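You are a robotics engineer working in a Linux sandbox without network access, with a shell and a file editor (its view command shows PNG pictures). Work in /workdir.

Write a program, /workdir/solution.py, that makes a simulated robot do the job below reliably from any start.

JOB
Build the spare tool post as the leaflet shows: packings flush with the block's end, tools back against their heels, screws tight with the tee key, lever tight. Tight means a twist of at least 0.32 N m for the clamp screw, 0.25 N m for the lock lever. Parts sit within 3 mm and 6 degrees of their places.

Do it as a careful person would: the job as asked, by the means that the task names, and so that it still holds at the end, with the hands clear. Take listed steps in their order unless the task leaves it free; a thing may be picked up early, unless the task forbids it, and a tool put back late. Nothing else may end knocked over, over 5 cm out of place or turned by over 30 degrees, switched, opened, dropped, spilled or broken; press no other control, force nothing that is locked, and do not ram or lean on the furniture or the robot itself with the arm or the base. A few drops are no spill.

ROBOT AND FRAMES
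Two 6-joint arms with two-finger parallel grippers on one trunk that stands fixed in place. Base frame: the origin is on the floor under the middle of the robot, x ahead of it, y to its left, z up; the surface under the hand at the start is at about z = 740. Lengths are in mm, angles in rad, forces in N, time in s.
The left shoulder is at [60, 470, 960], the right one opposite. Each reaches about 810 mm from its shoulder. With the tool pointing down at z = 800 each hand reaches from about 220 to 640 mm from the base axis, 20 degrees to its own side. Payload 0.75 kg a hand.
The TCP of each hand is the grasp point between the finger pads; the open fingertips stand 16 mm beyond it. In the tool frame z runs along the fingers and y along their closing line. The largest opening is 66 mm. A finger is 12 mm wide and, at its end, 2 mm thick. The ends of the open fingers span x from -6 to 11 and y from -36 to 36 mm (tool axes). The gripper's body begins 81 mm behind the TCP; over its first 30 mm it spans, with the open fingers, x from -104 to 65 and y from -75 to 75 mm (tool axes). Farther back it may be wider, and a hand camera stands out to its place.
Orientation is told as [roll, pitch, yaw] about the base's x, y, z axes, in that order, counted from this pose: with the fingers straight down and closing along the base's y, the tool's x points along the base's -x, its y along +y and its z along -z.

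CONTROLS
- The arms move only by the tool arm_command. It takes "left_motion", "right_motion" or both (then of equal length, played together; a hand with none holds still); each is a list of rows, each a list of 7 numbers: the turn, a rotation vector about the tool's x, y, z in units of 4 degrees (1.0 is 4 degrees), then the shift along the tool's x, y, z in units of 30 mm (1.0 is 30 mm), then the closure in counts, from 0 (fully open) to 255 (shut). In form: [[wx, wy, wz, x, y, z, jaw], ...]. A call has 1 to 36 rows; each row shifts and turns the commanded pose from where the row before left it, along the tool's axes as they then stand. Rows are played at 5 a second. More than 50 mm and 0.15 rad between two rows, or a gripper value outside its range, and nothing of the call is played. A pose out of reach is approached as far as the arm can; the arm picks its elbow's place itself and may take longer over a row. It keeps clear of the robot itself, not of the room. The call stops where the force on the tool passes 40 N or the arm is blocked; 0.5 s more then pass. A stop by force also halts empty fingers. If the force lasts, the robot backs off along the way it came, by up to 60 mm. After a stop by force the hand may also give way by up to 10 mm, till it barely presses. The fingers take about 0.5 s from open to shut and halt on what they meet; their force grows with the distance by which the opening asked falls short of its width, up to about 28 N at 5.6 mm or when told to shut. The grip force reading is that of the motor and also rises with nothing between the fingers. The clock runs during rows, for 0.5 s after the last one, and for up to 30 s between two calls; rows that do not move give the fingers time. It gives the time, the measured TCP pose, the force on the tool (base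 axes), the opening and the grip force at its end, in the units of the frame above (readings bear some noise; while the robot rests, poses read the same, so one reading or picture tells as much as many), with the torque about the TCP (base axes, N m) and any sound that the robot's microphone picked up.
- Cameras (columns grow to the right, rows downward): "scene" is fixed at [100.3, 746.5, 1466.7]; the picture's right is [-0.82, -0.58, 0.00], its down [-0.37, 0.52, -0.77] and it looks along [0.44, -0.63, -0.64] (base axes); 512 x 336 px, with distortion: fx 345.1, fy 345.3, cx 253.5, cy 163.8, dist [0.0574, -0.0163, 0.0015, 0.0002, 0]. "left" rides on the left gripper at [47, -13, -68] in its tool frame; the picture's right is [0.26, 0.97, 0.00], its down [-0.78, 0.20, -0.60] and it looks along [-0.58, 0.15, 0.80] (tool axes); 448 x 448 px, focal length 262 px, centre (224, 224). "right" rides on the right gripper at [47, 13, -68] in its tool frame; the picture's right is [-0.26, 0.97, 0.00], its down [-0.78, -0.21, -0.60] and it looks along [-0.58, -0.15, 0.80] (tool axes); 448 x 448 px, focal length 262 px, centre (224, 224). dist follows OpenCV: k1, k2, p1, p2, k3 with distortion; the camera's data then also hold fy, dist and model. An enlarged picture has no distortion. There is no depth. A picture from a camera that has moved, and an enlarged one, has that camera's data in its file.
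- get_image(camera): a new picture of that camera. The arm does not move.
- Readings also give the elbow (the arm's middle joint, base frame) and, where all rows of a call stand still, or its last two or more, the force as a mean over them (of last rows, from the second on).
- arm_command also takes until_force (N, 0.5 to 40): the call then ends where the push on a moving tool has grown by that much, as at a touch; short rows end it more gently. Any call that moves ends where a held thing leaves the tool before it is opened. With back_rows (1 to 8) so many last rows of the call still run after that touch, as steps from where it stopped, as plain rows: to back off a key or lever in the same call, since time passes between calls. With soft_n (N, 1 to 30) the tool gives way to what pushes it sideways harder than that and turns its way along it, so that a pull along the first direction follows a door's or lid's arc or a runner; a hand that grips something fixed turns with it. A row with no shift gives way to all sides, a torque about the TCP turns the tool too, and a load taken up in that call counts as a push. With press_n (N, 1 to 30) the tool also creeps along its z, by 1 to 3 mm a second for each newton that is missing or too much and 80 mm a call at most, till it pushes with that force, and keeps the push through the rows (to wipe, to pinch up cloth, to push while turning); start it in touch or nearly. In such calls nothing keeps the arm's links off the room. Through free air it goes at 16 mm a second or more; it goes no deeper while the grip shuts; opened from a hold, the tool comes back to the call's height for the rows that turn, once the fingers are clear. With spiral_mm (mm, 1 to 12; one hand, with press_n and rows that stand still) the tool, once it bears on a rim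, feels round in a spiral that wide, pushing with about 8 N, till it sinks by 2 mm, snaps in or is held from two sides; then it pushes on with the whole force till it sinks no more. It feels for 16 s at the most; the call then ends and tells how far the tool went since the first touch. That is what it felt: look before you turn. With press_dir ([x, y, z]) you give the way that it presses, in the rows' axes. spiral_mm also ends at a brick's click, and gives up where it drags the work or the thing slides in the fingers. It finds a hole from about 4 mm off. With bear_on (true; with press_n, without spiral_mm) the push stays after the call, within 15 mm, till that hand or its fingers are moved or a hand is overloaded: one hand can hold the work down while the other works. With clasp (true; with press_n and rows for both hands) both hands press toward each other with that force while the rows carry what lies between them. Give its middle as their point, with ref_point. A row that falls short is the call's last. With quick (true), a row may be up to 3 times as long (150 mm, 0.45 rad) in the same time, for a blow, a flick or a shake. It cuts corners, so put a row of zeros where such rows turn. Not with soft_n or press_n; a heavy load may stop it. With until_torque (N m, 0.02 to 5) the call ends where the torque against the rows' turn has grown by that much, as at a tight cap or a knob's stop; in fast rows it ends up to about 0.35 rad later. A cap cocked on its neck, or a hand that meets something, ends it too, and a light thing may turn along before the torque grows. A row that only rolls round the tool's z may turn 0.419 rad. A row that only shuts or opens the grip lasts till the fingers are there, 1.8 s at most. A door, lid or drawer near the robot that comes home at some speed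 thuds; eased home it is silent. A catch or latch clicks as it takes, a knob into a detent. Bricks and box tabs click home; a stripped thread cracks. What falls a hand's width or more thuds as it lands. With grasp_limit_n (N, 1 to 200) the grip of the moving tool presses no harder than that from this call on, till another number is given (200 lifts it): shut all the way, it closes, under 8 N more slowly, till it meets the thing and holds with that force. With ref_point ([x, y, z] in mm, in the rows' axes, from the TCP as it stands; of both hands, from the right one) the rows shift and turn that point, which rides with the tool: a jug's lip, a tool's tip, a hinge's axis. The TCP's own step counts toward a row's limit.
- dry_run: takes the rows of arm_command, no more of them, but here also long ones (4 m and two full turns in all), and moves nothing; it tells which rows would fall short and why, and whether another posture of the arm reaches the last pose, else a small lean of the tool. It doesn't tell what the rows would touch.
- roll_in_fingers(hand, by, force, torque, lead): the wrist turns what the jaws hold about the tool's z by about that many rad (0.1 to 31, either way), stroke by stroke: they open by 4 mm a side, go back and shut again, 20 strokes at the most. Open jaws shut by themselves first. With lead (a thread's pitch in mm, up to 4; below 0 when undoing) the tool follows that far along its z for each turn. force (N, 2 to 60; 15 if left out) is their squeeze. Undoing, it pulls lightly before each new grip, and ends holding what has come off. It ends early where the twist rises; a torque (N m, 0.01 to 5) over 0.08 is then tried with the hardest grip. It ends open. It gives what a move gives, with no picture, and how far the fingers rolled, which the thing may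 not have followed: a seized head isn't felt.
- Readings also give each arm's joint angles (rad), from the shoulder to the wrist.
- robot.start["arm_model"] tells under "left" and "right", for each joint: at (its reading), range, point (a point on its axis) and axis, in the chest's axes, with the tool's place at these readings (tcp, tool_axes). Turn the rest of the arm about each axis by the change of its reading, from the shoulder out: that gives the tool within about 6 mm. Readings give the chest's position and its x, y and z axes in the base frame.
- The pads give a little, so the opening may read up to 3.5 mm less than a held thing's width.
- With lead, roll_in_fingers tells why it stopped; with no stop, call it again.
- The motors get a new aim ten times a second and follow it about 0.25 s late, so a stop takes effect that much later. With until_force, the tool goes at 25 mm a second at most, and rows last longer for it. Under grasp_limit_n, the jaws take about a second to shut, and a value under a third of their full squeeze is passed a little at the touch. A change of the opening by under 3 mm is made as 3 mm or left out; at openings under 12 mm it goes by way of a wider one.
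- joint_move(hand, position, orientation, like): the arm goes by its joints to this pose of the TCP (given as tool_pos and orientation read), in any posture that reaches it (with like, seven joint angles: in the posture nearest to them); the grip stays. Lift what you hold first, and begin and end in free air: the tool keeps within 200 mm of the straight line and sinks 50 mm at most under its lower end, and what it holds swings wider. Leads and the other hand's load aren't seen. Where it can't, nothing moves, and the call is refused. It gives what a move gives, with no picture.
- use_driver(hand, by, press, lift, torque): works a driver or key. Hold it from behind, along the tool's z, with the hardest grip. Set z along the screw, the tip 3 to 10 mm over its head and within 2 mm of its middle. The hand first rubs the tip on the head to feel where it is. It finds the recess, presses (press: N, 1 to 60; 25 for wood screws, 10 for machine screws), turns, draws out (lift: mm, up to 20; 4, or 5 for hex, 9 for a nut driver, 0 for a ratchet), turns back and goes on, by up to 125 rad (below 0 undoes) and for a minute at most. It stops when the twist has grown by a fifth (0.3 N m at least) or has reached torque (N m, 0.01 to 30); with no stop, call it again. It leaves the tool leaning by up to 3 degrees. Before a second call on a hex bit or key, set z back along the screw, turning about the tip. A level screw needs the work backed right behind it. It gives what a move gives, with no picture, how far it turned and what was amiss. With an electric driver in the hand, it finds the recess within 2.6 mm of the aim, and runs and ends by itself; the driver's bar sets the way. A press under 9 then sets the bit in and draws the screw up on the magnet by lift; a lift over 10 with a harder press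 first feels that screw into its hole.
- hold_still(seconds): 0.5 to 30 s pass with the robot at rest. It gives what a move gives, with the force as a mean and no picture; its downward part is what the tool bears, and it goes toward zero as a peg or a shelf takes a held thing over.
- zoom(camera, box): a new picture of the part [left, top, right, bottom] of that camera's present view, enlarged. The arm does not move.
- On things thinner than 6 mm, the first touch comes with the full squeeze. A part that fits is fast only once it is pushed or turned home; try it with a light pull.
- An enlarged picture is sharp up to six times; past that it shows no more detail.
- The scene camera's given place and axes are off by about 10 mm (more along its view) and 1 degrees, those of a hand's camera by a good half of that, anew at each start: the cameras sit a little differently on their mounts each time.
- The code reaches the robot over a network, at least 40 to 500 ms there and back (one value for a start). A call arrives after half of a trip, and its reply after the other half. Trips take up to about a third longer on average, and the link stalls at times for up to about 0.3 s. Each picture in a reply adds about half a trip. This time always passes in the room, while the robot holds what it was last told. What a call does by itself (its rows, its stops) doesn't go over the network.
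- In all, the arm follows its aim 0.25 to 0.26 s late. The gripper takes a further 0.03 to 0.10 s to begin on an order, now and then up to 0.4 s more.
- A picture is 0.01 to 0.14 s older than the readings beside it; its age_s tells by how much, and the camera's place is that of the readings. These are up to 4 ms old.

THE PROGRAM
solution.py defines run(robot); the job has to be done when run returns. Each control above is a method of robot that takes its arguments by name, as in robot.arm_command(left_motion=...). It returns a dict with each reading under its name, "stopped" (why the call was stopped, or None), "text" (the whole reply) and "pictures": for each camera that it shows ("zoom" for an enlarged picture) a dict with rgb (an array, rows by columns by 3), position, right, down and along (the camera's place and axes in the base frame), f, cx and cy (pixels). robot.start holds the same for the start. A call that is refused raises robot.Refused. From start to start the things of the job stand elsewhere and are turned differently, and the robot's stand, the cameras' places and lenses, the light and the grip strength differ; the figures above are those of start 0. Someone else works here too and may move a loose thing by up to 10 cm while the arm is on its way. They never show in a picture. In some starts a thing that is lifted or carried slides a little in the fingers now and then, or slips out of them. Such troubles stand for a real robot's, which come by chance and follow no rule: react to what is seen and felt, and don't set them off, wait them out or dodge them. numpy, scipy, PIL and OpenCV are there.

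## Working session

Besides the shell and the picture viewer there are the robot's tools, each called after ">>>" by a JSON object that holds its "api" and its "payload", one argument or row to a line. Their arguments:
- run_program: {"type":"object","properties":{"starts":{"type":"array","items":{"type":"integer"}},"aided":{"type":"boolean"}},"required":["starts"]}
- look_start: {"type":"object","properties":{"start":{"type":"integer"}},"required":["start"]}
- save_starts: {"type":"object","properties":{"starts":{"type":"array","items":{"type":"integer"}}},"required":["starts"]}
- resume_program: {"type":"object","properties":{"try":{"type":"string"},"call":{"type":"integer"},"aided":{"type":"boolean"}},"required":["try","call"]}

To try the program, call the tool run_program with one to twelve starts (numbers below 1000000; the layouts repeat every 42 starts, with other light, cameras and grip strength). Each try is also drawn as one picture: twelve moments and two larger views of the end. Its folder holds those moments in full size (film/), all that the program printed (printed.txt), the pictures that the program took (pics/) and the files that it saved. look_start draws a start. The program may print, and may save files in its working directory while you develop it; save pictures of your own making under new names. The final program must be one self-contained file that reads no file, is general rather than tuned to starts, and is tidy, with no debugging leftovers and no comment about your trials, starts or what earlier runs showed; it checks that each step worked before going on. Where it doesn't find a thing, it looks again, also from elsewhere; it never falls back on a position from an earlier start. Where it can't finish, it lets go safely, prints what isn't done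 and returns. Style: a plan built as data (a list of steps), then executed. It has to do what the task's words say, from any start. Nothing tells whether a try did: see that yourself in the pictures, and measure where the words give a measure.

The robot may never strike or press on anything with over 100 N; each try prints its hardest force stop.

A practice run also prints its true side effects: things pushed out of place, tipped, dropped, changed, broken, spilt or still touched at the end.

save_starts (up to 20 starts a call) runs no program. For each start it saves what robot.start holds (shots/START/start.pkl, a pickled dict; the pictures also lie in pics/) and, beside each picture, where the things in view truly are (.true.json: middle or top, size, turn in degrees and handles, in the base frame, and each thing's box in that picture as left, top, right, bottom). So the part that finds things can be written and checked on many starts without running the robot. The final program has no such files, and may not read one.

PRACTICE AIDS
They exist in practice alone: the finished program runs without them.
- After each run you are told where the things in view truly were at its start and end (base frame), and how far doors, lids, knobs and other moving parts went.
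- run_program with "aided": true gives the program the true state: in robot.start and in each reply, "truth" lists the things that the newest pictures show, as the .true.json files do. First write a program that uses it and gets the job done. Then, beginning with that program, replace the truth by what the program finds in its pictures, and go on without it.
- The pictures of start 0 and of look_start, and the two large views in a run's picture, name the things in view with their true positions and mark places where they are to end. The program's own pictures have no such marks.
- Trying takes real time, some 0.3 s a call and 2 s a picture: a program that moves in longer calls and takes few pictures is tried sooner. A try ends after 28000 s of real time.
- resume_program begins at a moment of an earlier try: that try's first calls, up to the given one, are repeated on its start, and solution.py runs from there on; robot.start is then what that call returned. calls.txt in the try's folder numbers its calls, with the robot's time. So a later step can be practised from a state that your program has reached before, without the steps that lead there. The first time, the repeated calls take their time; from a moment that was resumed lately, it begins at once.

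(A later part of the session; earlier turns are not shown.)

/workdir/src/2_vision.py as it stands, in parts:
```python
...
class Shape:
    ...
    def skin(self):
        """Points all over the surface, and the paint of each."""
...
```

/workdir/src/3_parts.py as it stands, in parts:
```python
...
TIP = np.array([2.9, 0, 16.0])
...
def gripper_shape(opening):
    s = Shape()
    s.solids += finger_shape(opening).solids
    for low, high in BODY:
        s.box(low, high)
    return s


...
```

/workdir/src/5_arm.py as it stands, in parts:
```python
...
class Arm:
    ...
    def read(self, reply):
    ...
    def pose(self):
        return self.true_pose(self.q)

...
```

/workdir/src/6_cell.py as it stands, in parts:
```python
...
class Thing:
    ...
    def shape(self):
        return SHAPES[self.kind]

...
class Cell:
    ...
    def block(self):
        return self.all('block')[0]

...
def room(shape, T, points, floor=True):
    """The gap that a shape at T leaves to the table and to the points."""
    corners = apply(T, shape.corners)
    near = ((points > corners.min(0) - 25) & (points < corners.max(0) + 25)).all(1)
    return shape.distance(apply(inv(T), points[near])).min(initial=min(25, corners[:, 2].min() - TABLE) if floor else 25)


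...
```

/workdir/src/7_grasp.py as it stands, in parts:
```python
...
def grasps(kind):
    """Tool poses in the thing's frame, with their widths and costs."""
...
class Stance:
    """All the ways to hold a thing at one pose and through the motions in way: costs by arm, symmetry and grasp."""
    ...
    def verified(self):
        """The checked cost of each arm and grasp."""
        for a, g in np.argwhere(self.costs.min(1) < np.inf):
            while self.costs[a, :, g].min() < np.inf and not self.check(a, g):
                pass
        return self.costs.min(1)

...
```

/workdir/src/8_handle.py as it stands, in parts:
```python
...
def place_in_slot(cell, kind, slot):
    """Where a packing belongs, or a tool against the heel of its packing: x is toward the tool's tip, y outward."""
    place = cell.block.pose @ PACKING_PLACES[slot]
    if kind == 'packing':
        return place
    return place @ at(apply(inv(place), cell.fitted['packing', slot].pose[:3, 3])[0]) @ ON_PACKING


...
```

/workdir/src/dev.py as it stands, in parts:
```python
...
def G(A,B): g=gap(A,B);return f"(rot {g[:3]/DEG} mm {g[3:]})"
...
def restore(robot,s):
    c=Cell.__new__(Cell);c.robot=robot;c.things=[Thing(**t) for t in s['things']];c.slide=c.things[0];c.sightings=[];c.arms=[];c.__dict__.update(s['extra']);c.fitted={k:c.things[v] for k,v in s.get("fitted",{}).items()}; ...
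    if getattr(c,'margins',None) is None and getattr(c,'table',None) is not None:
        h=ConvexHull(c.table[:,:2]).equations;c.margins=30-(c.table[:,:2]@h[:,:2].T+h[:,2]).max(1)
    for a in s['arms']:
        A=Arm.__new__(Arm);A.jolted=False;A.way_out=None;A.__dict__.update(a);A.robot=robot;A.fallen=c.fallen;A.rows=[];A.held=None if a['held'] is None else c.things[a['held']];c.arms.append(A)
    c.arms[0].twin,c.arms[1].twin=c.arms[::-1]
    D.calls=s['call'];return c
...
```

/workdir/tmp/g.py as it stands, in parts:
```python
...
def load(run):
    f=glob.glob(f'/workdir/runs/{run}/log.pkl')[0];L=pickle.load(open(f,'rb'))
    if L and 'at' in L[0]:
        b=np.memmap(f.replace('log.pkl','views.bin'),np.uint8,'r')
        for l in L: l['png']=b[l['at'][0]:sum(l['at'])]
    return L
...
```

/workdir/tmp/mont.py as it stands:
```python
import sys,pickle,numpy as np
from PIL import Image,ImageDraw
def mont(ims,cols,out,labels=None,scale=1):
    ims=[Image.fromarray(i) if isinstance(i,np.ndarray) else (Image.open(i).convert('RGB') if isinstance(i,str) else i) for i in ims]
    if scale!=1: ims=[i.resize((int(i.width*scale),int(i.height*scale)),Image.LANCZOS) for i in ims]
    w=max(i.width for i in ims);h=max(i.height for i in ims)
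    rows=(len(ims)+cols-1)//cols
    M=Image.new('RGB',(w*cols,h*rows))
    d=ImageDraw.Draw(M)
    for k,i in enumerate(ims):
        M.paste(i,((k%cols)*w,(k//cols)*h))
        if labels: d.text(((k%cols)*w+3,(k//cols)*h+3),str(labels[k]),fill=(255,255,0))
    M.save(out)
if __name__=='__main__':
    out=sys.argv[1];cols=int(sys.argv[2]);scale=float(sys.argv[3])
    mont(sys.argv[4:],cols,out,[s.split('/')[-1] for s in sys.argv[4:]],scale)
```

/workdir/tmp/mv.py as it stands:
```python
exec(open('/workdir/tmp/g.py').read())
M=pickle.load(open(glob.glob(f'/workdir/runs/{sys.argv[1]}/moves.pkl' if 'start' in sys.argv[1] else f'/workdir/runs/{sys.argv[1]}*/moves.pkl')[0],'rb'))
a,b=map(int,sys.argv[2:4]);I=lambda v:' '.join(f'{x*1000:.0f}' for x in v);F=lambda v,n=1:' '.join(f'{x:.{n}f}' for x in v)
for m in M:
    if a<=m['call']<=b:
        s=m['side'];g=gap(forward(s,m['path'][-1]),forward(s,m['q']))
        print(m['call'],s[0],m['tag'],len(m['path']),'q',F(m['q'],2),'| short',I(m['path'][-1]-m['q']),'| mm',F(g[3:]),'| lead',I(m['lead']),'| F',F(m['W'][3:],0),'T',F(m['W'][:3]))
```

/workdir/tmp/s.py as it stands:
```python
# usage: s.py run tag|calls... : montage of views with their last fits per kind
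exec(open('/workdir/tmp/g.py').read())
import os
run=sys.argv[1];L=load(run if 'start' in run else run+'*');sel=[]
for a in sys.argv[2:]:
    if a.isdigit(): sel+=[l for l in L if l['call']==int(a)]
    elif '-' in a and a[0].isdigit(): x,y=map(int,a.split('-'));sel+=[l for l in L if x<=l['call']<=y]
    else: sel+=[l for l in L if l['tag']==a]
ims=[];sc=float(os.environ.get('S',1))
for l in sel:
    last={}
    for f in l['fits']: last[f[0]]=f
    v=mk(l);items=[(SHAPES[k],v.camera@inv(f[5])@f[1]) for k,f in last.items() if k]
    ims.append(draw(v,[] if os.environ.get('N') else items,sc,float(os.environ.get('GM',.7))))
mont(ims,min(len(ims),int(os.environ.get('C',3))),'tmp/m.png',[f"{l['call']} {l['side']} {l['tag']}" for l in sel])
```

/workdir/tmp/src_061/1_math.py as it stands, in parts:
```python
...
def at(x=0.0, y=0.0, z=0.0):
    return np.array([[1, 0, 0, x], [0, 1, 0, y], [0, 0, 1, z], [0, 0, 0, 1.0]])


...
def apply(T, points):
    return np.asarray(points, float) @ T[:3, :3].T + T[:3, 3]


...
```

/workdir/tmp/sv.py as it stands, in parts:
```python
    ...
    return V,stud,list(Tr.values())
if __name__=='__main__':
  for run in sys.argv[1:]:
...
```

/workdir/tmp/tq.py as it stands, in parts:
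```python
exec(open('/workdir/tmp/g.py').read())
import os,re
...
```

View /workdir/tmp/m.png

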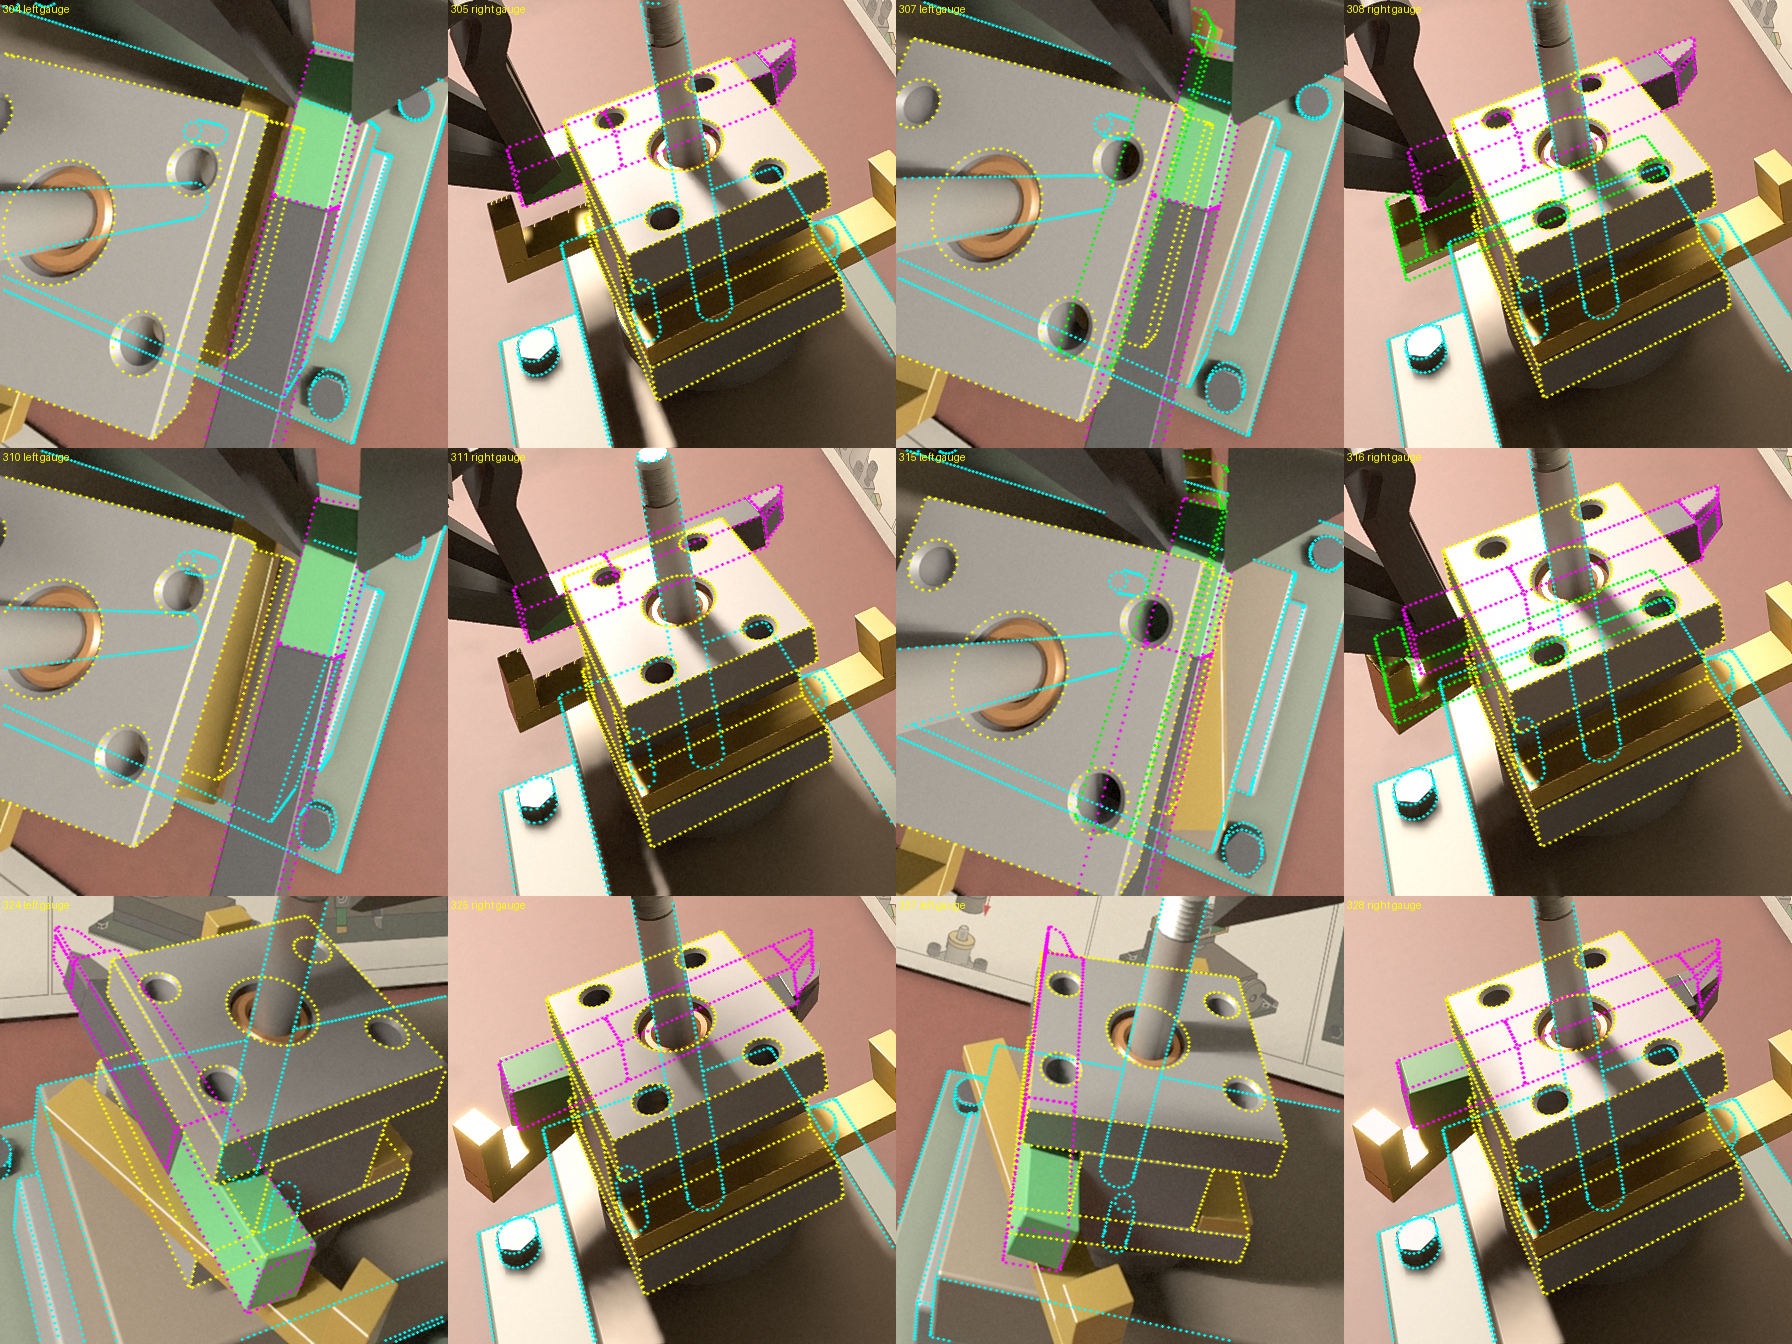

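```bash
cd /workdir && for d in runs/058* runs/061* runs/063*; do echo "== $d"; W=110 ./L $(basename $d) | awk '/##### put (packing|tool)/{p=1} /##### run screw/{p=0} p' | grep -E "#####|inside|TB" | sed -e 's/[0-9]*s ##### put//' -e 's/ [0-9]*s inside//' -e 's/(rot//' | tr '\n' ' ' | sed -e 's/ [0-9]* *\(packing\|tool\) \([12]\) in/\n  \1\2/g'; echo; done 2>/dev/null | grep -v "^$"
```

```text
== runs/058_start0
== runs/058_start1
  packing1  209  [1.18 -0.35 0.09] mm [0.18 -1. -0.39]) 
  packing2  267  [-0.22 -0.53 -0.04] mm [-0.4 -0.87 -1.11]) 
  tool1  326  [0.09 1.08 2.41] mm [-2.23 0.54 -0.88])    TB set_right,shift,best Trouble: no hand can get at the tool    TB set_right,shift,best Trouble: no hand can get at the tool    TB set_right,shift,best Trouble: no hand can get at the tool    TB set_right,shift,best Trouble: no hand can get at the tool 
== runs/058_start10
  packing1  266  [-0.13 -0.37 1.29] mm [1.05 0.17 0.88]) 
  packing2  341  [0. -0.54 -0.18] mm [1.27 0.21 0.17]) 
  tool1  393  [-0.45 0.73 1.08] mm [0.05 1.06 -0.36]) 
  tool2  437  [-1.44 0.85 1.62] mm [1.24 1.7 -1.5]) 
== runs/058_start11
  packing1  268  [0.27 0.52 0.15] mm [0.1 1.16 -0.66]) 
  packing2  325  [-0.42 1.06 -7.85] mm [-3.41 -7.75 2.85])  338  [0.19 0.43 1.34] mm [1.68 1.26 0.19]) 
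  tool1  397  [1.42 0.66 1.22] mm [-0.88 10.79 -5.57])  405  [0.14 -1.87 -2.62] mm [-0.86 -4. 3.01])    TB follow,send Stop: the left arm was stopped: stopped in row 9 (left hand): the force on the tool passed its limit at 40 N (  469  [0.12 -0.3 -0.16] mm [0.62 1.12 0.35]) 
  tool2  537  [-0.98 5.1 -2.77] mm [1.03 -12.81 7.49])  555  [-0.55 14.4 -2.23] mm [-2.02 -12.14 3.31])    TB put_in_slot,slide_in Trouble: the tool does not go into its slot  608  [1.03 0.04 -0.54] mm [1.36 1.68 1.93]) 
== runs/058_start2
  packing1  221  [-17.73 0.27 0.1] mm [2.25 0.19 -2.05]) 
  packing2    TB follow,send Stop: the left arm was stopped: stopped in row 4 (left hand): the force on the tool passed its limit at 46 N (  325  [-0.13 -0.47 1.09] mm [-2.4 -10.52 1.57])    TB put_in_slot,slide_in Trouble: the packing does not go into its slot  383  [-0.2 -0.01 -0.18] mm [-0.54 0.62 -0.32]) 
  tool1    TB follow,send Slip: the left arm was stopped: stopped in row 18 (left hand): the held thing left the tool; the commanded pos    TB follow,check_hold Slip: the tool is not in the fingers    TB follow,send Stop: the left arm was stopped: stopped in row 5 (left hand): the force on the tool passed its limit at 40 N (  558  [-0.56 0.67 -0.06] mm [-3.34 -0.53 -2.59])  577  [-0.37 1.87 0.95] mm [-2.94 0.9 -3.48])  596  [0.12 0.96 0.9] mm [-2.16 0.57 -3.13])    TB set_right,shift,best Trouble: no hand can get at the tool    TB set_right,shift,best Trouble: no hand can get at the tool 
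== runs/058_start7
  packing1  411  [0.12 0.19 -0.17] mm [-0.24 -0.49 0.21]) 
  packing2  486  [-0.33 0.43 -0.84] mm [-0.6 -1.13 -1.1]) 
  tool1  567  [1.14 0.34 -0.38] mm [-0.93 0.71 -0.09]) 
  tool2  663  [0.93 -0.69 0.23] mm [0.32 -0.6 0.17]) 
== runs/061_start42
  packing1  236  [1.02 -0.17 -0.33] mm [0.06 -0.42 -0.11]) 
  packing2  281  [0.78 1.59 0.19] mm [-0.29 0.49 1.21]) 
  tool1  372  [-0.35 0.4 2.16] mm [0.24 11.12 -1.37])  388  [-1.78 -0.23 0.12] mm [-1.04 -0.29 0.92]) 
  tool2  453  [-2.23 0.41 0.65] mm [0.14 0.4 1.93]) 
== runs/061_start43
== runs/061_start44
  packing1  209  [-0.75 -0.82 0.67] mm [-2.03 -0.46 -0.54]) 
  packing2  272  [0.34 0.04 -0.37] mm [-0.4 0.53 -3.06]) 
  tool1  339  [-3.19 -1.12 -0.29] mm [0.62 -0.29 0.13]) 
  tool2  400  [1.05 -0.13 -0.35] mm [-0.96 -0.4 -0.25]) 
== runs/061_start45
== runs/061_start47
== runs/061_start49
== runs/061_start50
  packing1  287  [0.01 7.6 0.71] mm [-2.85 -0.32 -3.71])  314  [-2.87 10.51 3.4] mm [-1.65 -1.13 -1.9]) 
  packing2  460  [0.12 -0.12 -0.39] mm [1.87 -0.74 -1.27]) 
  tool1    TB follow,send Slip: the left arm was stopped: stopped in row 4 (left hand): the held thing left the tool; the commanded pose    TB put_in_slot,put_in_slot,set_right,shift,glide,follow,check_hold Slip: the packing is not in the fingers  563  [-0.72 -1.88 6.92] mm [-2.45 7.96 -1.06])  572  [1.96 1.16 0.94] mm [4.28 16.5 -0.04])  589  [0.14 -2.44 3.3] mm [-1.88 8.9 -1.87])    TB put_in_slot,slide_in Trouble: the tool does not go into its slot  628  [-0.27 0.25 2.42] mm [2.13 9.21 -1.74])  644  [-0.13 0.29 1.85] mm [2.42 9.55 -1.83])  656  [-0.11 0.11 2.21] mm [2.34 9.35 -1.83])    TB put_in_slot,slide_in Trouble: the tool does not go into its slot  706  [1.92 -0.68 0.26] mm [2.59 13.8 1.5])  716  [0.09 0.48 3.94] mm [1.6 9.03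 -1.75])  731  [-0.41 0.37 2.] mm [1.99 9.51 -1.87])    TB put_in_slot,slide_in Trouble: the tool does not go into its slot 
== runs/061_start53
  packing1  223  [0.68 -0.57 0.29] mm [-0.08 -1.08 1.13]) 
  packing2    TB put_in_slot,slide_in,fetch,take,close_on Trouble: the packing is not where it was  334  [-0.39 1.49 -8.36] mm [-2.91 -7.12 3.03])  348  [3.01 3.58 -6.32] mm [-2.55 -7.54 2.72])  360  [0.33 -0.04 -0.77] mm [-0.17 0.71 -0.37]) 
  tool1  426  [-0.1 0.41 -0.25] mm [-1.49 -0.83 0.69]) 
  tool2  472  [-0.41 0.99 0.09] mm [-0.54 -11.95 4.13])  485  [2.02 -0.41 0.26] mm [-1.41 -11.19 3.48])  501  [2.18 0.01 1.13] mm [0.34 1.59 1.16]) 
== runs/061_start54
  packing1  239  [1.27 1.4 0.95] mm [-2.11 0.19 -1.11]) 
  packing2  276  [-0.22 0.19 0.21] mm [1.43 0.61 0.35]) 
  tool1  348  [0.25 -2.79 0.27] mm [0.7 -0.48 -2.02]) 
  tool2  442  [0.14 0.42 0.35] mm [-0.25 0.31 1.51]) 
== runs/061_start56
== runs/061_start58
  packing1  242  [-0.61 0.03 -0.32] mm [-0.27 -1.16 -0.24]) 
  packing2  296  [-0.62 -0.09 -6.58] mm [-3.29 -8.91 2.81])  310  [0.2 -0.51 -0.09] mm [-0.24 0.3 0.03]) 
  tool1  367  [0.71 -0.53 -0.36] mm [1.21 -1.44 0.35]) 
  tool2  452  [0.57 0.11 1.57] mm [0.43 0.18 0.46]) 
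== runs/061_start61
== runs/063_start126
== runs/063_start128
  packing1  247  [-0.29 -0.1 0.25] mm [-0.39 -1.21 0.59]) 
  packing2  307  [0.3 -0.15 -0.05] mm [0.07 -0.11 -2.88]) 
  tool1    TB put_in_slot,slide_in Trouble: the tool does not go into its slot  423  [1.24 -0.45 1.6] mm [0.08 2.38 -1.54]) 
  tool2  476  [1.43 -0.43 0.17] mm [-0.5 -1.15 -0.21]) 
== runs/063_start129
  packing1  202  [-1.06 0.8 -0.32] mm [-0.59 -0.2 0.27]) 
  packing2  241  [-0.29 0.84 -7.11] mm [-3.33 -8.25 3.42])  256  [0.44 -0.32 -0.88] mm [0.36 0.5 0.08]) 
  tool1  308  [0.51 0.25 1.21] mm [-0.69 9.8 2.09])  316  [0.57 0.55 0.34] mm [-0.88 1.47 -0.95])    TB put_in_slot,set_right,examine,put_in_slot,put_in_slot,set_right,examine,put_in_slot,put_in_slot,slide_in,locate Trouble: no packing is found    TB put_in_slot,put_in_slot,slide_in,locate Trouble: no packing is found 
== runs/063_start131
  packing1  225  [-0.14 0.14 0.45] mm [-0.07 -1.22 0.32]) 
  packing2  283  [0.25 -0.72 0.05] mm [-0.5 0.29 -0.1]) 
  tool1  343  [-2.04 -0.78 -0.96] mm [-0.06 -1.2 1.47]) 
  tool2  406  [-0.48 0.52 -0.36] mm [2.37 -1.74 -0.71]) 
== runs/063_start133
== runs/063_start134
  packing1  219  [1.11 -0.48 -0.18] mm [-0.51 0.32 -0.73]) 
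  packing2  308  [-0.01 0.26 -6.69] mm [-3.89 -8.39 2.31])  324  [0.06 -0.41 -0.2] mm [1.24 -1.1 1.21]) 
  tool1  387  [0.15 -1.16 -0.56] mm [-1.77 -0.32 -1.03]) 
  tool2  452  [1.53 -0.04 0.3] mm [1.52 0.97 0.56]) 
== runs/063_start136
  packing1  306  [0.24 0.07 0.75] mm [0.91 -0.67 2.12]) 
  packing2  388  [0.11 -0.24 -0.43] mm [0.33 1.53 -1.28]) 
  tool1  459  [-0.17 0.76 2.76] mm [1.58 14.87 0.86])  475  [-2.77 -0.12 0.61] mm [1.24 1.7 -0.19]) 
  tool2  513  [0.79 -0.65 -0.31] mm [1.66 -0.6 0.85]) 
== runs/063_start138
  packing1  274  [0.3 -0.08 0.01] mm [0.27 -1.1 -0.19]) 
  packing2  322  [0.98 0.64 -0.35] mm [0.04 -0.76 0.41]) 
  tool1  393  [1.46 0.23 1.59] mm [2.43 10.72 -6.03])  413  [-2.27 -0.15 0.86] mm [0.84 0.92 -1.01]) 
  tool2  529  [0.64 0.34 1.05] mm [0.06 1.99 -0.89]) 
== runs/063_start140
== runs/063_start142
  packing1  314  [-1.95 -0.06 0.95] mm [-0.16 -0.19 0.78]) 
  packing2    TB follow,send Slip: the left arm was stopped: stopped in row 7 (left hand): the held thing left the tool; the commanded pose    TB put_in_slot,slide_in,fetch,take,glide,follow,check_hold Slip: the packing is not in the fingers  401  [0.31 -0.43 -0.71] mm [-0.72 1.34 -0.17]) 
  tool1  464  [-0.16 0.28 -0.22] mm [-3.04 0.22 -1.02]) 
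  tool2  527  [0.05 0.28 -0.51] mm [-1.07 1.25 -0.53]) 
```

```bash
cd /workdir && cat > tmp/cl.py <<'EOF'
exec(open('/workdir/tmp/g.py').read())
def say(*a): pass
import os
# clearance of chosen grasp for slot entries
def test(run,kind,slot,entry,lift):
    c=restore(None,pickle.load(open(f'runs/{run}/state_5.pkl','rb')));B=c.block.pose
    loose=[t for t in c.things if t.kind in('packing','tool')]
    order=[('packing',0),('packing',1),('tool',0),('tool',1)]
    for k,s in order[:order.index((kind,slot))]:
        t=next(t for t in loose if t.kind==k and not t.mounted);t.mounted=True;c.fitted[k,s]=t;t.pose=place_in_slot(c,k,s)
    t=next(t for t in loose if t.kind==kind and not t.mounted)
    seat=lambda x,y,z:place_in_slot(c,kind,slot)@at(x,y,z)
    st=Stance(c,t,seat(entry,0,lift),[at(y=y*(1,-1)[slot]) for y in (6,13,26)])
    v=st.verified();G,W,_=grasps(kind);out=[]
    for a,g in np.array(np.unravel_index(v.argsort(None)[:3],v.shape)).T:
        if v[a,g]==np.inf: break
        T=st.tools[0,g];sh=gripper_shape(12)
        def free(o,dx=0):
            return min(room(sh,at(y=y*(1,-1)[slot])@T,apply(o.pose,o.shape.skin[0]),False) for y in (0,3,6,9,13))
        p=(G[g]@at(*TIP))[:3,3]
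        out.append(f"{'LR'[a]} c{v[a,g]:.1f} x{p[0]:.0f} z{p[2]:.1f} t{np.degrees(np.arctan2(G[g][0,2],-G[g][2,2])):.0f} {'cam back' if G[g][0,0]<0 else 'cam front'} blk{free(c.block):.1f}"+(f" heel{free(c.fitted['packing',slot]):.1f}" if kind=='tool' else ''))
    print(run[4:],c.slide.pose[:2,3].round(),kind,slot,entry,lift,' | '.join(out),flush=True)
if __name__=='__main__':
    kind,slot=sys.argv[1],int(sys.argv[2])
    for run in ('063_start128','063_start129','063_start131','063_start134','063_start136','063_start138','063_start142','061_start42','058_start7'):
        for e in sys.argv[3:]: test(run,kind,slot,*map(float,e.split(',')))
EOF
python tmp/cl.py tool 0 2.8,2.3 4.5,2.3; python tmp/cl.py packing 1 20,4 16,3
```

```text
start128 [459.  83.] tool 0 2.8 2.3 L c3.0 x-39 z8.8 t30 cam back blk3.0 heel3.3 | L c3.1 x-39 z8.7 t23 cam back blk2.8 heel4.1 | L c3.1 x-39 z7.2 t23 cam back blk2.8 heel3.2
start128 [459.  83.] tool 0 4.5 2.3 L c3.9 x-39 z7.4 t38 cam back blk1.9 heel2.3 | L c4.2 x-39 z7.3 t30 cam back blk1.5 heel3.6 | L c4.3 x-39 z9.1 t45 cam back blk1.3 heel2.2
start129 [512. 128.] tool 0 2.8 2.3 L c3.1 x-39 z8.8 t30 cam back blk3.0 heel3.2 | L c3.2 x-39 z8.9 t38 cam back blk3.0 heel2.3 | L c3.3 x-39 z8.7 t22 cam front blk2.9 heel3.1
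start129 [512. 128.] tool 0 4.5 2.3 L c3.6 x-39 z7.4 t38 cam back blk1.9 heel2.3 | L c4.1 x-39 z9.1 t45 cam back blk1.3 heel2.2 | L c4.1 x-39 z8.8 t30 cam front blk1.7 heel3.3
start131 [513. -18.] tool 0 2.8 2.3 L c5.3 x-39 z8.9 t38 cam back blk3.0 heel2.4 | L c5.9 x-39 z9.1 t45 cam back blk2.9 heel1.3 | L c6.4 x-39 z8.8 t30 cam back blk3.0 heel3.3
start131 [513. -18.] tool 0 4.5 2.3 L c5.5 x-39 z9.1 t45 cam back blk1.3 heel2.3 | L c5.9 x-39 z7.4 t38 cam back blk1.9 heel2.4 | L c6.0 x-39 z8.9 t38 cam front blk1.7 heel2.1
start134 [456.  79.] tool 0 2.8 2.3 L c3.0 x-39 z8.8 t30 cam back blk3.0 heel3.2 | L c3.1 x-39 z8.7 t23 cam back blk2.8 heel4.0 | L c3.1 x-39 z7.2 t23 cam back blk2.8 heel3.1
start134 [456.  79.] tool 0 4.5 2.3 L c3.9 x-39 z7.4 t38 cam back blk1.9 heel2.3 | L c4.2 x-39 z7.3 t30 cam back blk1.5 heel3.5 | L c4.3 x-39 z8.7 t22 cam front blk1.6 heel4.4
start136 [461.  38.] tool 0 2.8 2.3 L c3.2 x-39 z8.8 t30 cam back blk3.0 heel3.3 | L c3.4 x-39 z8.7 t23 cam back blk2.8 heel4.1 | L c3.5 x-39 z7.2 t23 cam back blk2.8 heel3.2
start136 [461.  38.] tool 0 4.5 2.3 L c4.0 x-39 z7.4 t38 cam back blk1.9 heel2.4 | L c4.4 x-39 z9.1 t45 cam back blk1.3 heel2.3 | L c4.5 x-39 z7.3 t30 cam back blk1.5 heel3.6
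start138 [560.  31.] tool 0 2.8 2.3 L c4.9 x-39 z8.9 t38 cam back blk3.0 heel2.4 | L c5.5 x-39 z8.8 t30 cam back blk3.0 heel3.3 | L c5.6 x-39 z9.1 t45 cam back blk2.9 heel1.3
start138 [560.  31.] tool 0 4.5 2.3 L c5.2 x-39 z9.1 t45 cam back blk1.3 heel2.3 | L c5.3 x-39 z7.4 t38 cam back blk1.9 heel2.4 | L c5.5 x-39 z8.9 t38 cam front blk1.7 heel2.1
start142 [415.  81.] tool 0 2.8 2.3 L c3.3 x-39 z8.7 t23 cam back blk2.8 heel4.0 | L c3.4 x-39 z7.2 t23 cam back blk2.8 heel3.2 | L c3.4 x-39 z8.8 t30 cam back blk3.0 heel3.3
start142 [415.  81.] tool 0 4.5 2.3 L c4.4 x-39 z7.4 t38 cam back blk1.9 heel2.3 | L c4.6 x-39 z7.3 t30 cam back blk1.5 heel3.5 | L c4.9 x-39 z8.7 t22 cam front blk1.6 heel4.4
start42 [556.  31.] tool 0 2.8 2.3 L c4.7 x-39 z8.9 t38 cam back blk3.0 heel2.3 | L c5.1 x-39 z8.8 t30 cam back blk3.0 heel3.2 | L c5.4 x-39 z8.8 t30 cam front blk3.3 heel2.2
start42 [556.  31.] tool 0 4.5 2.3 L c5.1 x-39 z9.1 t45 cam back blk1.3 heel2.2 | L c5.2 x-39 z7.4 t38 cam back blk1.9 heel2.3 | L c5.3 x-39 z8.9 t38 cam front blk1.7 heel2.1
start7 [505. -72.] tool 0 2.8 2.3 R c4.3 x-39 z8.9 t38 cam back blk3.0 heel2.2 | R c4.7 x-39 z8.8 t30 cam back blk3.0 heel3.1 | R c5.1 x-39 z8.8 t30 cam front blk3.3 heel2.1
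start7 [505. -72.] tool 0 4.5 2.3 R c4.7 x-39 z7.4 t38 cam back blk1.9 heel2.2 | R c4.9 x-39 z9.1 t45 cam back blk1.3 heel2.2 | R c5.2 x-39 z8.9 t38 cam front blk1.7 heel2.0
start128 [459.  83.] packing 1 20.0 4.0 L c2.1 x32 z1.4 t-38 cam front blk7.8 | L c2.1 x32 z1.3 t-30 cam front blk7.8 | L c2.1 x32 z1.6 t-45 cam front blk8.2
start128 [459.  83.] packing 1 16.0 3.0 L c2.6 x32 z1.6 t-45 cam front blk4.6 | L c2.6 x32 z1.3 t-30 cam front blk4.6 | L c2.6 x32 z1.4 t-38 cam front blk4.3
start129 [512. 128.] packing 1 20.0 4.0 L c1.8 x32 z1.6 t-45 cam front blk8.1 | L c1.8 x32 z1.4 t-38 cam front blk7.8 | L c1.9 x31 z1.8 t-53 cam front blk7.8
start129 [512. 128.] packing 1 16.0 3.0 L c2.2 x32 z1.6 t-45 cam front blk4.6 | L c2.3 x31 z1.8 t-53 cam front blk5.0 | L c2.3 x32 z1.4 t-38 cam front blk4.3
start131 [513. -18.] packing 1 20.0 4.0 R c2.1 x32 z1.6 t-45 cam front blk8.2 | R c2.2 x31 z1.8 t-53 cam front blk7.8 | R c2.2 x32 z1.4 t-38 cam front blk7.8
start131 [513. -18.] packing 1 16.0 3.0 R c2.6 x31 z1.8 t-53 cam front blk5.0 | R c2.6 x32 z1.6 t-45 cam front blk4.6 | R c2.7 x31 z2.0 t-60 cam front blk4.9
start134 [456.  79.] packing 1 20.0 4.0 L c2.1 x32 z1.4 t-38 cam front blk7.8 | L c2.1 x32 z1.3 t-30 cam front blk7.8 | L c2.1 x32 z1.6 t-45 cam front blk8.1
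start134 [456.  79.] packing 1 16.0 3.0 L c2.6 x32 z1.3 t-30 cam front blk4.5 | L c2.6 x32 z1.6 t-45 cam front blk4.6 | L c2.6 x32 z1.4 t-38 cam front blk4.3
start136 [461.  38.] packing 1 20.0 4.0 L c2.7 x32 z1.6 t-45 cam front blk8.2 | R c2.8 x32 z1.6 t-45 cam front blk8.2 | L c2.9 x32 z1.4 t-38 cam front blk7.8
start136 [461.  38.] packing 1 16.0 3.0 L c3.2 x32 z1.6 t-45 cam front blk4.6 | L c3.3 x31 z1.8 t-53 cam front blk5.0 | R c3.4 x32 z1.6 t-45 cam front blk4.6
start138 [560.  31.] packing 1 20.0 4.0 R c5.0 x31 z2.0 t-60 cam back blk8.5 | R c5.0 x31 z2.0 t-60 cam front blk8.5 | R c5.2 x31 z2.2 t-68 cam front blk8.6
start138 [560.  31.] packing 1 16.0 3.0 R c5.8 x31 z2.0 t-60 cam front blk4.9 | R c5.9 x31 z2.0 t-60 cam back blk4.9 | R c6.0 x31 z2.2 t-68 cam front blk5.6
start142 [415.  81.] packing 1 20.0 4.0 L c2.2 x32 z1.2 t-23 cam front blk8.4 | L c2.4 x32 z1.3 t-30 cam front blk7.8 | L c2.5 x32 z1.1 t-15 cam front blk6.6
start142 [415.  81.] packing 1 16.0 3.0 L c2.7 x32 z1.2 t-23 cam front blk4.5 | L c2.8 x32 z1.3 t-30 cam front blk4.6 | L c3.1 x32 z1.4 t-38 cam front blk4.3
start42 [556.  31.] packing 1 20.0 4.0 R c4.7 x31 z2.0 t-60 cam back blk8.4 | R c4.7 x31 z2.0 t-60 cam front blk8.4 | R c5.0 x31 z2.2 t-68 cam front blk8.6
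start42 [556.  31.] packing 1 16.0 3.0 R c5.5 x31 z2.0 t-60 cam front blk4.8 | R c5.6 x31 z2.0 t-60 cam back blk4.9 | R c5.6 x31 z2.2 t-68 cam front blk5.6
start7 [505. -72.] packing 1 20.0 4.0 R c1.7 x32 z1.4 t-38 cam front blk7.7 | R c1.7 x32 z1.6 t-45 cam front blk8.1 | R c1.9 x31 z1.8 t-53 cam front blk7.7
start7 [505. -72.] packing 1 16.0 3.0 R c2.2 x32 z1.6 t-45 cam front blk4.6 | R c2.2 x32 z1.4 t-38 cam front blk4.3 | R c2.2 x31 z1.8 t-53 cam front blk4.9
```

```bash
cd /workdir && W=160 ./L 063_start128 325 432; python tmp/mv.py 063_start138 385 394;  python tmp/mv.py 063_start136 452 460
```

```text
/workdir/runs/063_start128
 330 811s off packing 1 [-0.3 1.83 0.12] (-89.0, 0, [[-11.6, 21.2], [13.6, -23.2]])
 330 811s ##### put tool 1 in
 336 828s off packing 0 [0.38 0.31 -0.25] (-89.0, 0, [[-11.6, 21.2], [13.6, -23.2]])
 340 837s look tool 1.76 [509.1 353.1 739.6 | 0.3 -0.6 -134.2]
 340 837s inspect tool True [509.1 353.1 739.6 | 0.3 -0.6 -134.2] (rot [-0.62 0.29 -0.19] mm [0.99 -0.21 -0.57])
 353 865s take tool left skew 0 moved (rot [0.82 1.09 0.34] mm [-0.4 -0.59 -0.8]) opening 11.2 of 12 tilt 16 score 0.90
 360 888s lined tool [-0.41 -0.89 -0.29] [1.55 -11.57 -1.85] left [-0.31 -0.13 0.11]
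   TB put_in_slot,slide_in Trouble: the tool does not go into its slot
 376 933s off packing 0 [-2.16 1.97 11.36] (-89.0, 0, [[-14.6, 23.3], [13.6, -23.2]])
 376 933s off packing 0 [-2.16 1.97 11.36] (-89.0, 0, [[-14.6, 23.3], [13.6, -23.2]])
 391 968s off packing 0 [-0.1 1.16 0.17] (-89.0, 0, [[-12.6, 22.2], [13.6, -23.2]])
 396 979s look tool 1.71 [332.7 241.4 738.7 | 0.1 -0.6 -120.7]
 396 979s inspect tool True [332.7 241.4 738.7 | 0.1 -0.6 -120.7] (rot [-0.43 0.23 -0.32] mm [-1.25 1.2 -1.49])
 405 1003s take tool left skew 0 moved (rot [-0.01 -0.73 0.56] mm [0.11 -2.05 1.22]) opening 11.2 of 12 tilt 23 score 0.77
 412 1020s lined tool [-0. -1.31 -0.09] [2.97 -11.54 -5.63] left [0.45 -0.29 -0.36]
 417 1028s lined tool [-1.75 -1.34 -0.47] [0.33 -0.69 1.05] left [-0.1 0.02 0.08]
 420 1030s lined tool [-0.69 -0.78 -0.4] [0.57 0.23 -0.01] left [-0.14 0.43 0.72]
 423 1033s inside (rot [1.24 -0.45 1.6] mm [0.08 2.38 -1.54])
 432 1050s off tool 0 [0.24 0.26 -1.28] (-89.0, 0, [[-13.6, 21.2], [13.6, -23.2], [3.4, 20.9]])
 432 1050s off packing 0 [-1.04 0.51 -0.96] (-89.0, 0, [[-13.6, 21.2], [13.6, -23.2], [3.4, 20.9]])
 432 1050s ##### put tool 2 in
386 l  1 q 0.81 0.87 1.00 -0.36 0.99 0.93 | short 0 -0 -3 -3 8 3 | mm 0.1 1.0 1.0 | lead 3 5 7 0 -5 2 | F 0 0 -2 T -0.2 0.0 -0.0
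387 l  1 q 0.81 0.87 1.00 -0.37 0.99 0.94 | short -0 -1 -3 4 2 -1 | mm 0.0 -0.6 1.3 | lead 3 5 7 -0 -3 2 | F 3 -3 -1 T 0.0 0.1 0.0
388 l  1 q 0.81 0.87 1.00 -0.37 0.99 0.94 | short 0 -1 -1 -1 1 -0 | mm 0.2 -0.2 0.8 | lead 3 5 7 1 -2 2 | F 6 -6 -0 T 0.2 0.1 0.1
389 l  1 q 0.81 0.87 1.00 -0.37 0.99 0.94 | short 0 1 -1 -2 1 0 | mm 0.2 -0.1 0.2 | lead 3 5 7 1 -2 2 | F 5 -6 -2 T 0.2 0.2 0.1
390 l  1 q 0.81 0.87 1.00 -0.36 0.99 0.93 | short -1 1 -2 -4 -0 5 | mm 1.0 0.4 0.3 | lead 3 5 7 0 -2 2 | F -5 6 -1 T -0.2 -0.0 -0.1
391 l  6 q 0.82 0.92 0.90 -0.36 1.07 0.92 | short 11 -3 -8 6 -19 3 | mm -1.5 -10.6 5.4 | lead 3 5 7 -1 -2 3 | F -12 16 -1 T 0.1 -0.2 -0.0
394 l  4 q 0.80 0.88 0.99 -0.36 1.02 0.93 | short -0 -2 -4 1 1 -3 | mm 0.7 -0.8 2.3 | lead 3 5 7 -1 -2 3 | F -1 1 -0 T 0.1 0.1 0.0
452 l  1 q 0.97 0.60 1.53 -0.56 0.77 1.39 | short 2 0 -2 5 5 -7 | mm -1.1 -0.3 0.0 | lead -1 -1 -2 -4 -0 1 | F 6 -7 -2 T 0.1 0.1 0.1
453 l  1 q 0.97 0.59 1.53 -0.55 0.77 1.39 | short 0 2 1 3 -1 -1 | mm -0.6 -0.0 -1.5 | lead -1 -1 -2 -3 1 -0 | F -0 -0 -3 T -0.0 -0.0 -0.0
454 l  1 q 0.97 0.59 1.53 -0.55 0.76 1.39 | short 0 1 2 2 3 1 | mm -0.8 1.0 -1.1 | lead -1 -1 -2 -2 1 -1 | F 5 -6 -2 T -0.0 0.1 0.0
455 l  1 q 0.97 0.59 1.53 -0.55 0.76 1.38 | short 1 0 -1 -4 5 6 | mm -0.1 0.7 0.1 | lead -1 -1 -2 -2 2 -1 | F -1 0 -3 T -0.2 -0.0 -0.1
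456 l  1 q 0.97 0.59 1.53 -0.55 0.76 1.38 | short 1 -0 0 7 1 -1 | mm -1.4 -0.4 -0.5 | lead -1 -1 -2 -3 3 1 | F 1 0 -3 T -0.2 -0.0 -0.1
457 l  6 q 0.98 0.62 1.48 -0.53 0.82 1.38 | short 12 11 -9 -6 -33 2 | mm -1.9 -12.0 -1.6 | lead -1 -1 -2 -1 3 1 | F -12 17 6 T 0.2 0.1 0.1
460 l  5 q 0.96 0.59 1.53 -0.55 0.79 1.39 | short 0 0 2 5 2 -6 | mm -1.3 0.7 -1.2 | lead -1 -1 -2 -1 3 1 | F 0 -1 -2 T -0.2 0.1 -0.1
```

```bash
cd /workdir && C=2 S=2 GM=.5 python tmp/s.py 063_start128 356-366; python tmp/mv.py 063_start128 354 366;python tmp/mv.py 063_start128 418 424
```

```text
354 r  21 q 0.17 -0.16 1.89 -0.04 1.42 -0.07 | short 3 -5 2 -6 0 9 | mm -0.8 -0.6 1.0 | lead 1 3 2 3 -1 -1 | F -0 1 -3 T 0.0 -0.2 -0.0
356 l  36 q 0.83 0.53 1.59 -0.22 0.87 -2.13 | short -2 -5 -1 3 6 -1 | mm 0.2 0.6 2.6 | lead 1 2 -0 3 -1 2 | F 1 -1 -3 T -0.1 -0.1 -0.1
357 r gauge 16 q 0.72 0.56 1.27 0.58 0.91 -1.16 | short -2 -2 7 5 -5 -10 | mm -0.0 -0.8 -1.1 | lead 2 2 2 1 -1 1 | F 1 0 -0 T 0.0 0.1 0.0
360 l  2 q 0.84 0.55 1.56 -0.24 0.87 -2.11 | short 1 -0 -0 -1 1 1 | mm -0.3 -0.2 0.1 | lead 0 1 -1 3 1 1 | F 3 -2 -1 T 0.2 0.1 0.1
361 l  6 q 0.86 0.58 1.50 -0.23 0.90 -2.10 | short 1 3 -5 -2 -4 -1 | mm 1.1 -2.0 -0.0 | lead 1 1 -1 3 1 2 | F -4 6 -2 T -0.2 -0.1 -0.1
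364 l  5 q 0.82 0.53 1.60 -0.22 0.87 -2.13 | short 2 0 -10 2 6 -2 | mm 0.9 -2.6 2.5 | lead 1 1 -1 3 1 2 | F -3 3 -3 T -0.2 -0.2 -0.1
420 l  1 q 0.88 0.51 1.67 -0.48 0.72 1.27 | short 1 -3 4 -3 -2 0 | mm -0.4 0.4 0.6 | lead -1 2 -2 -2 3 4 | F 4 -5 -2 T 0.0 0.0 -0.0
421 l  6 q 0.90 0.54 1.62 -0.48 0.74 1.29 | short -2 -2 -1 4 -1 -5 | mm 0.6 -0.2 1.1 | lead -1 2 -1 -3 2 4 | F 2 -3 -2 T 0.2 0.1 0.1
424 l  1 q 0.90 0.52 1.65 -0.47 0.71 1.28 | short 1 2 -6 7 4 -13 | mm -0.2 -1.2 0.4 | lead -1 2 -1 -3 2 4 | F 2 -2 -3 T 0.1 0.1 0.1
```

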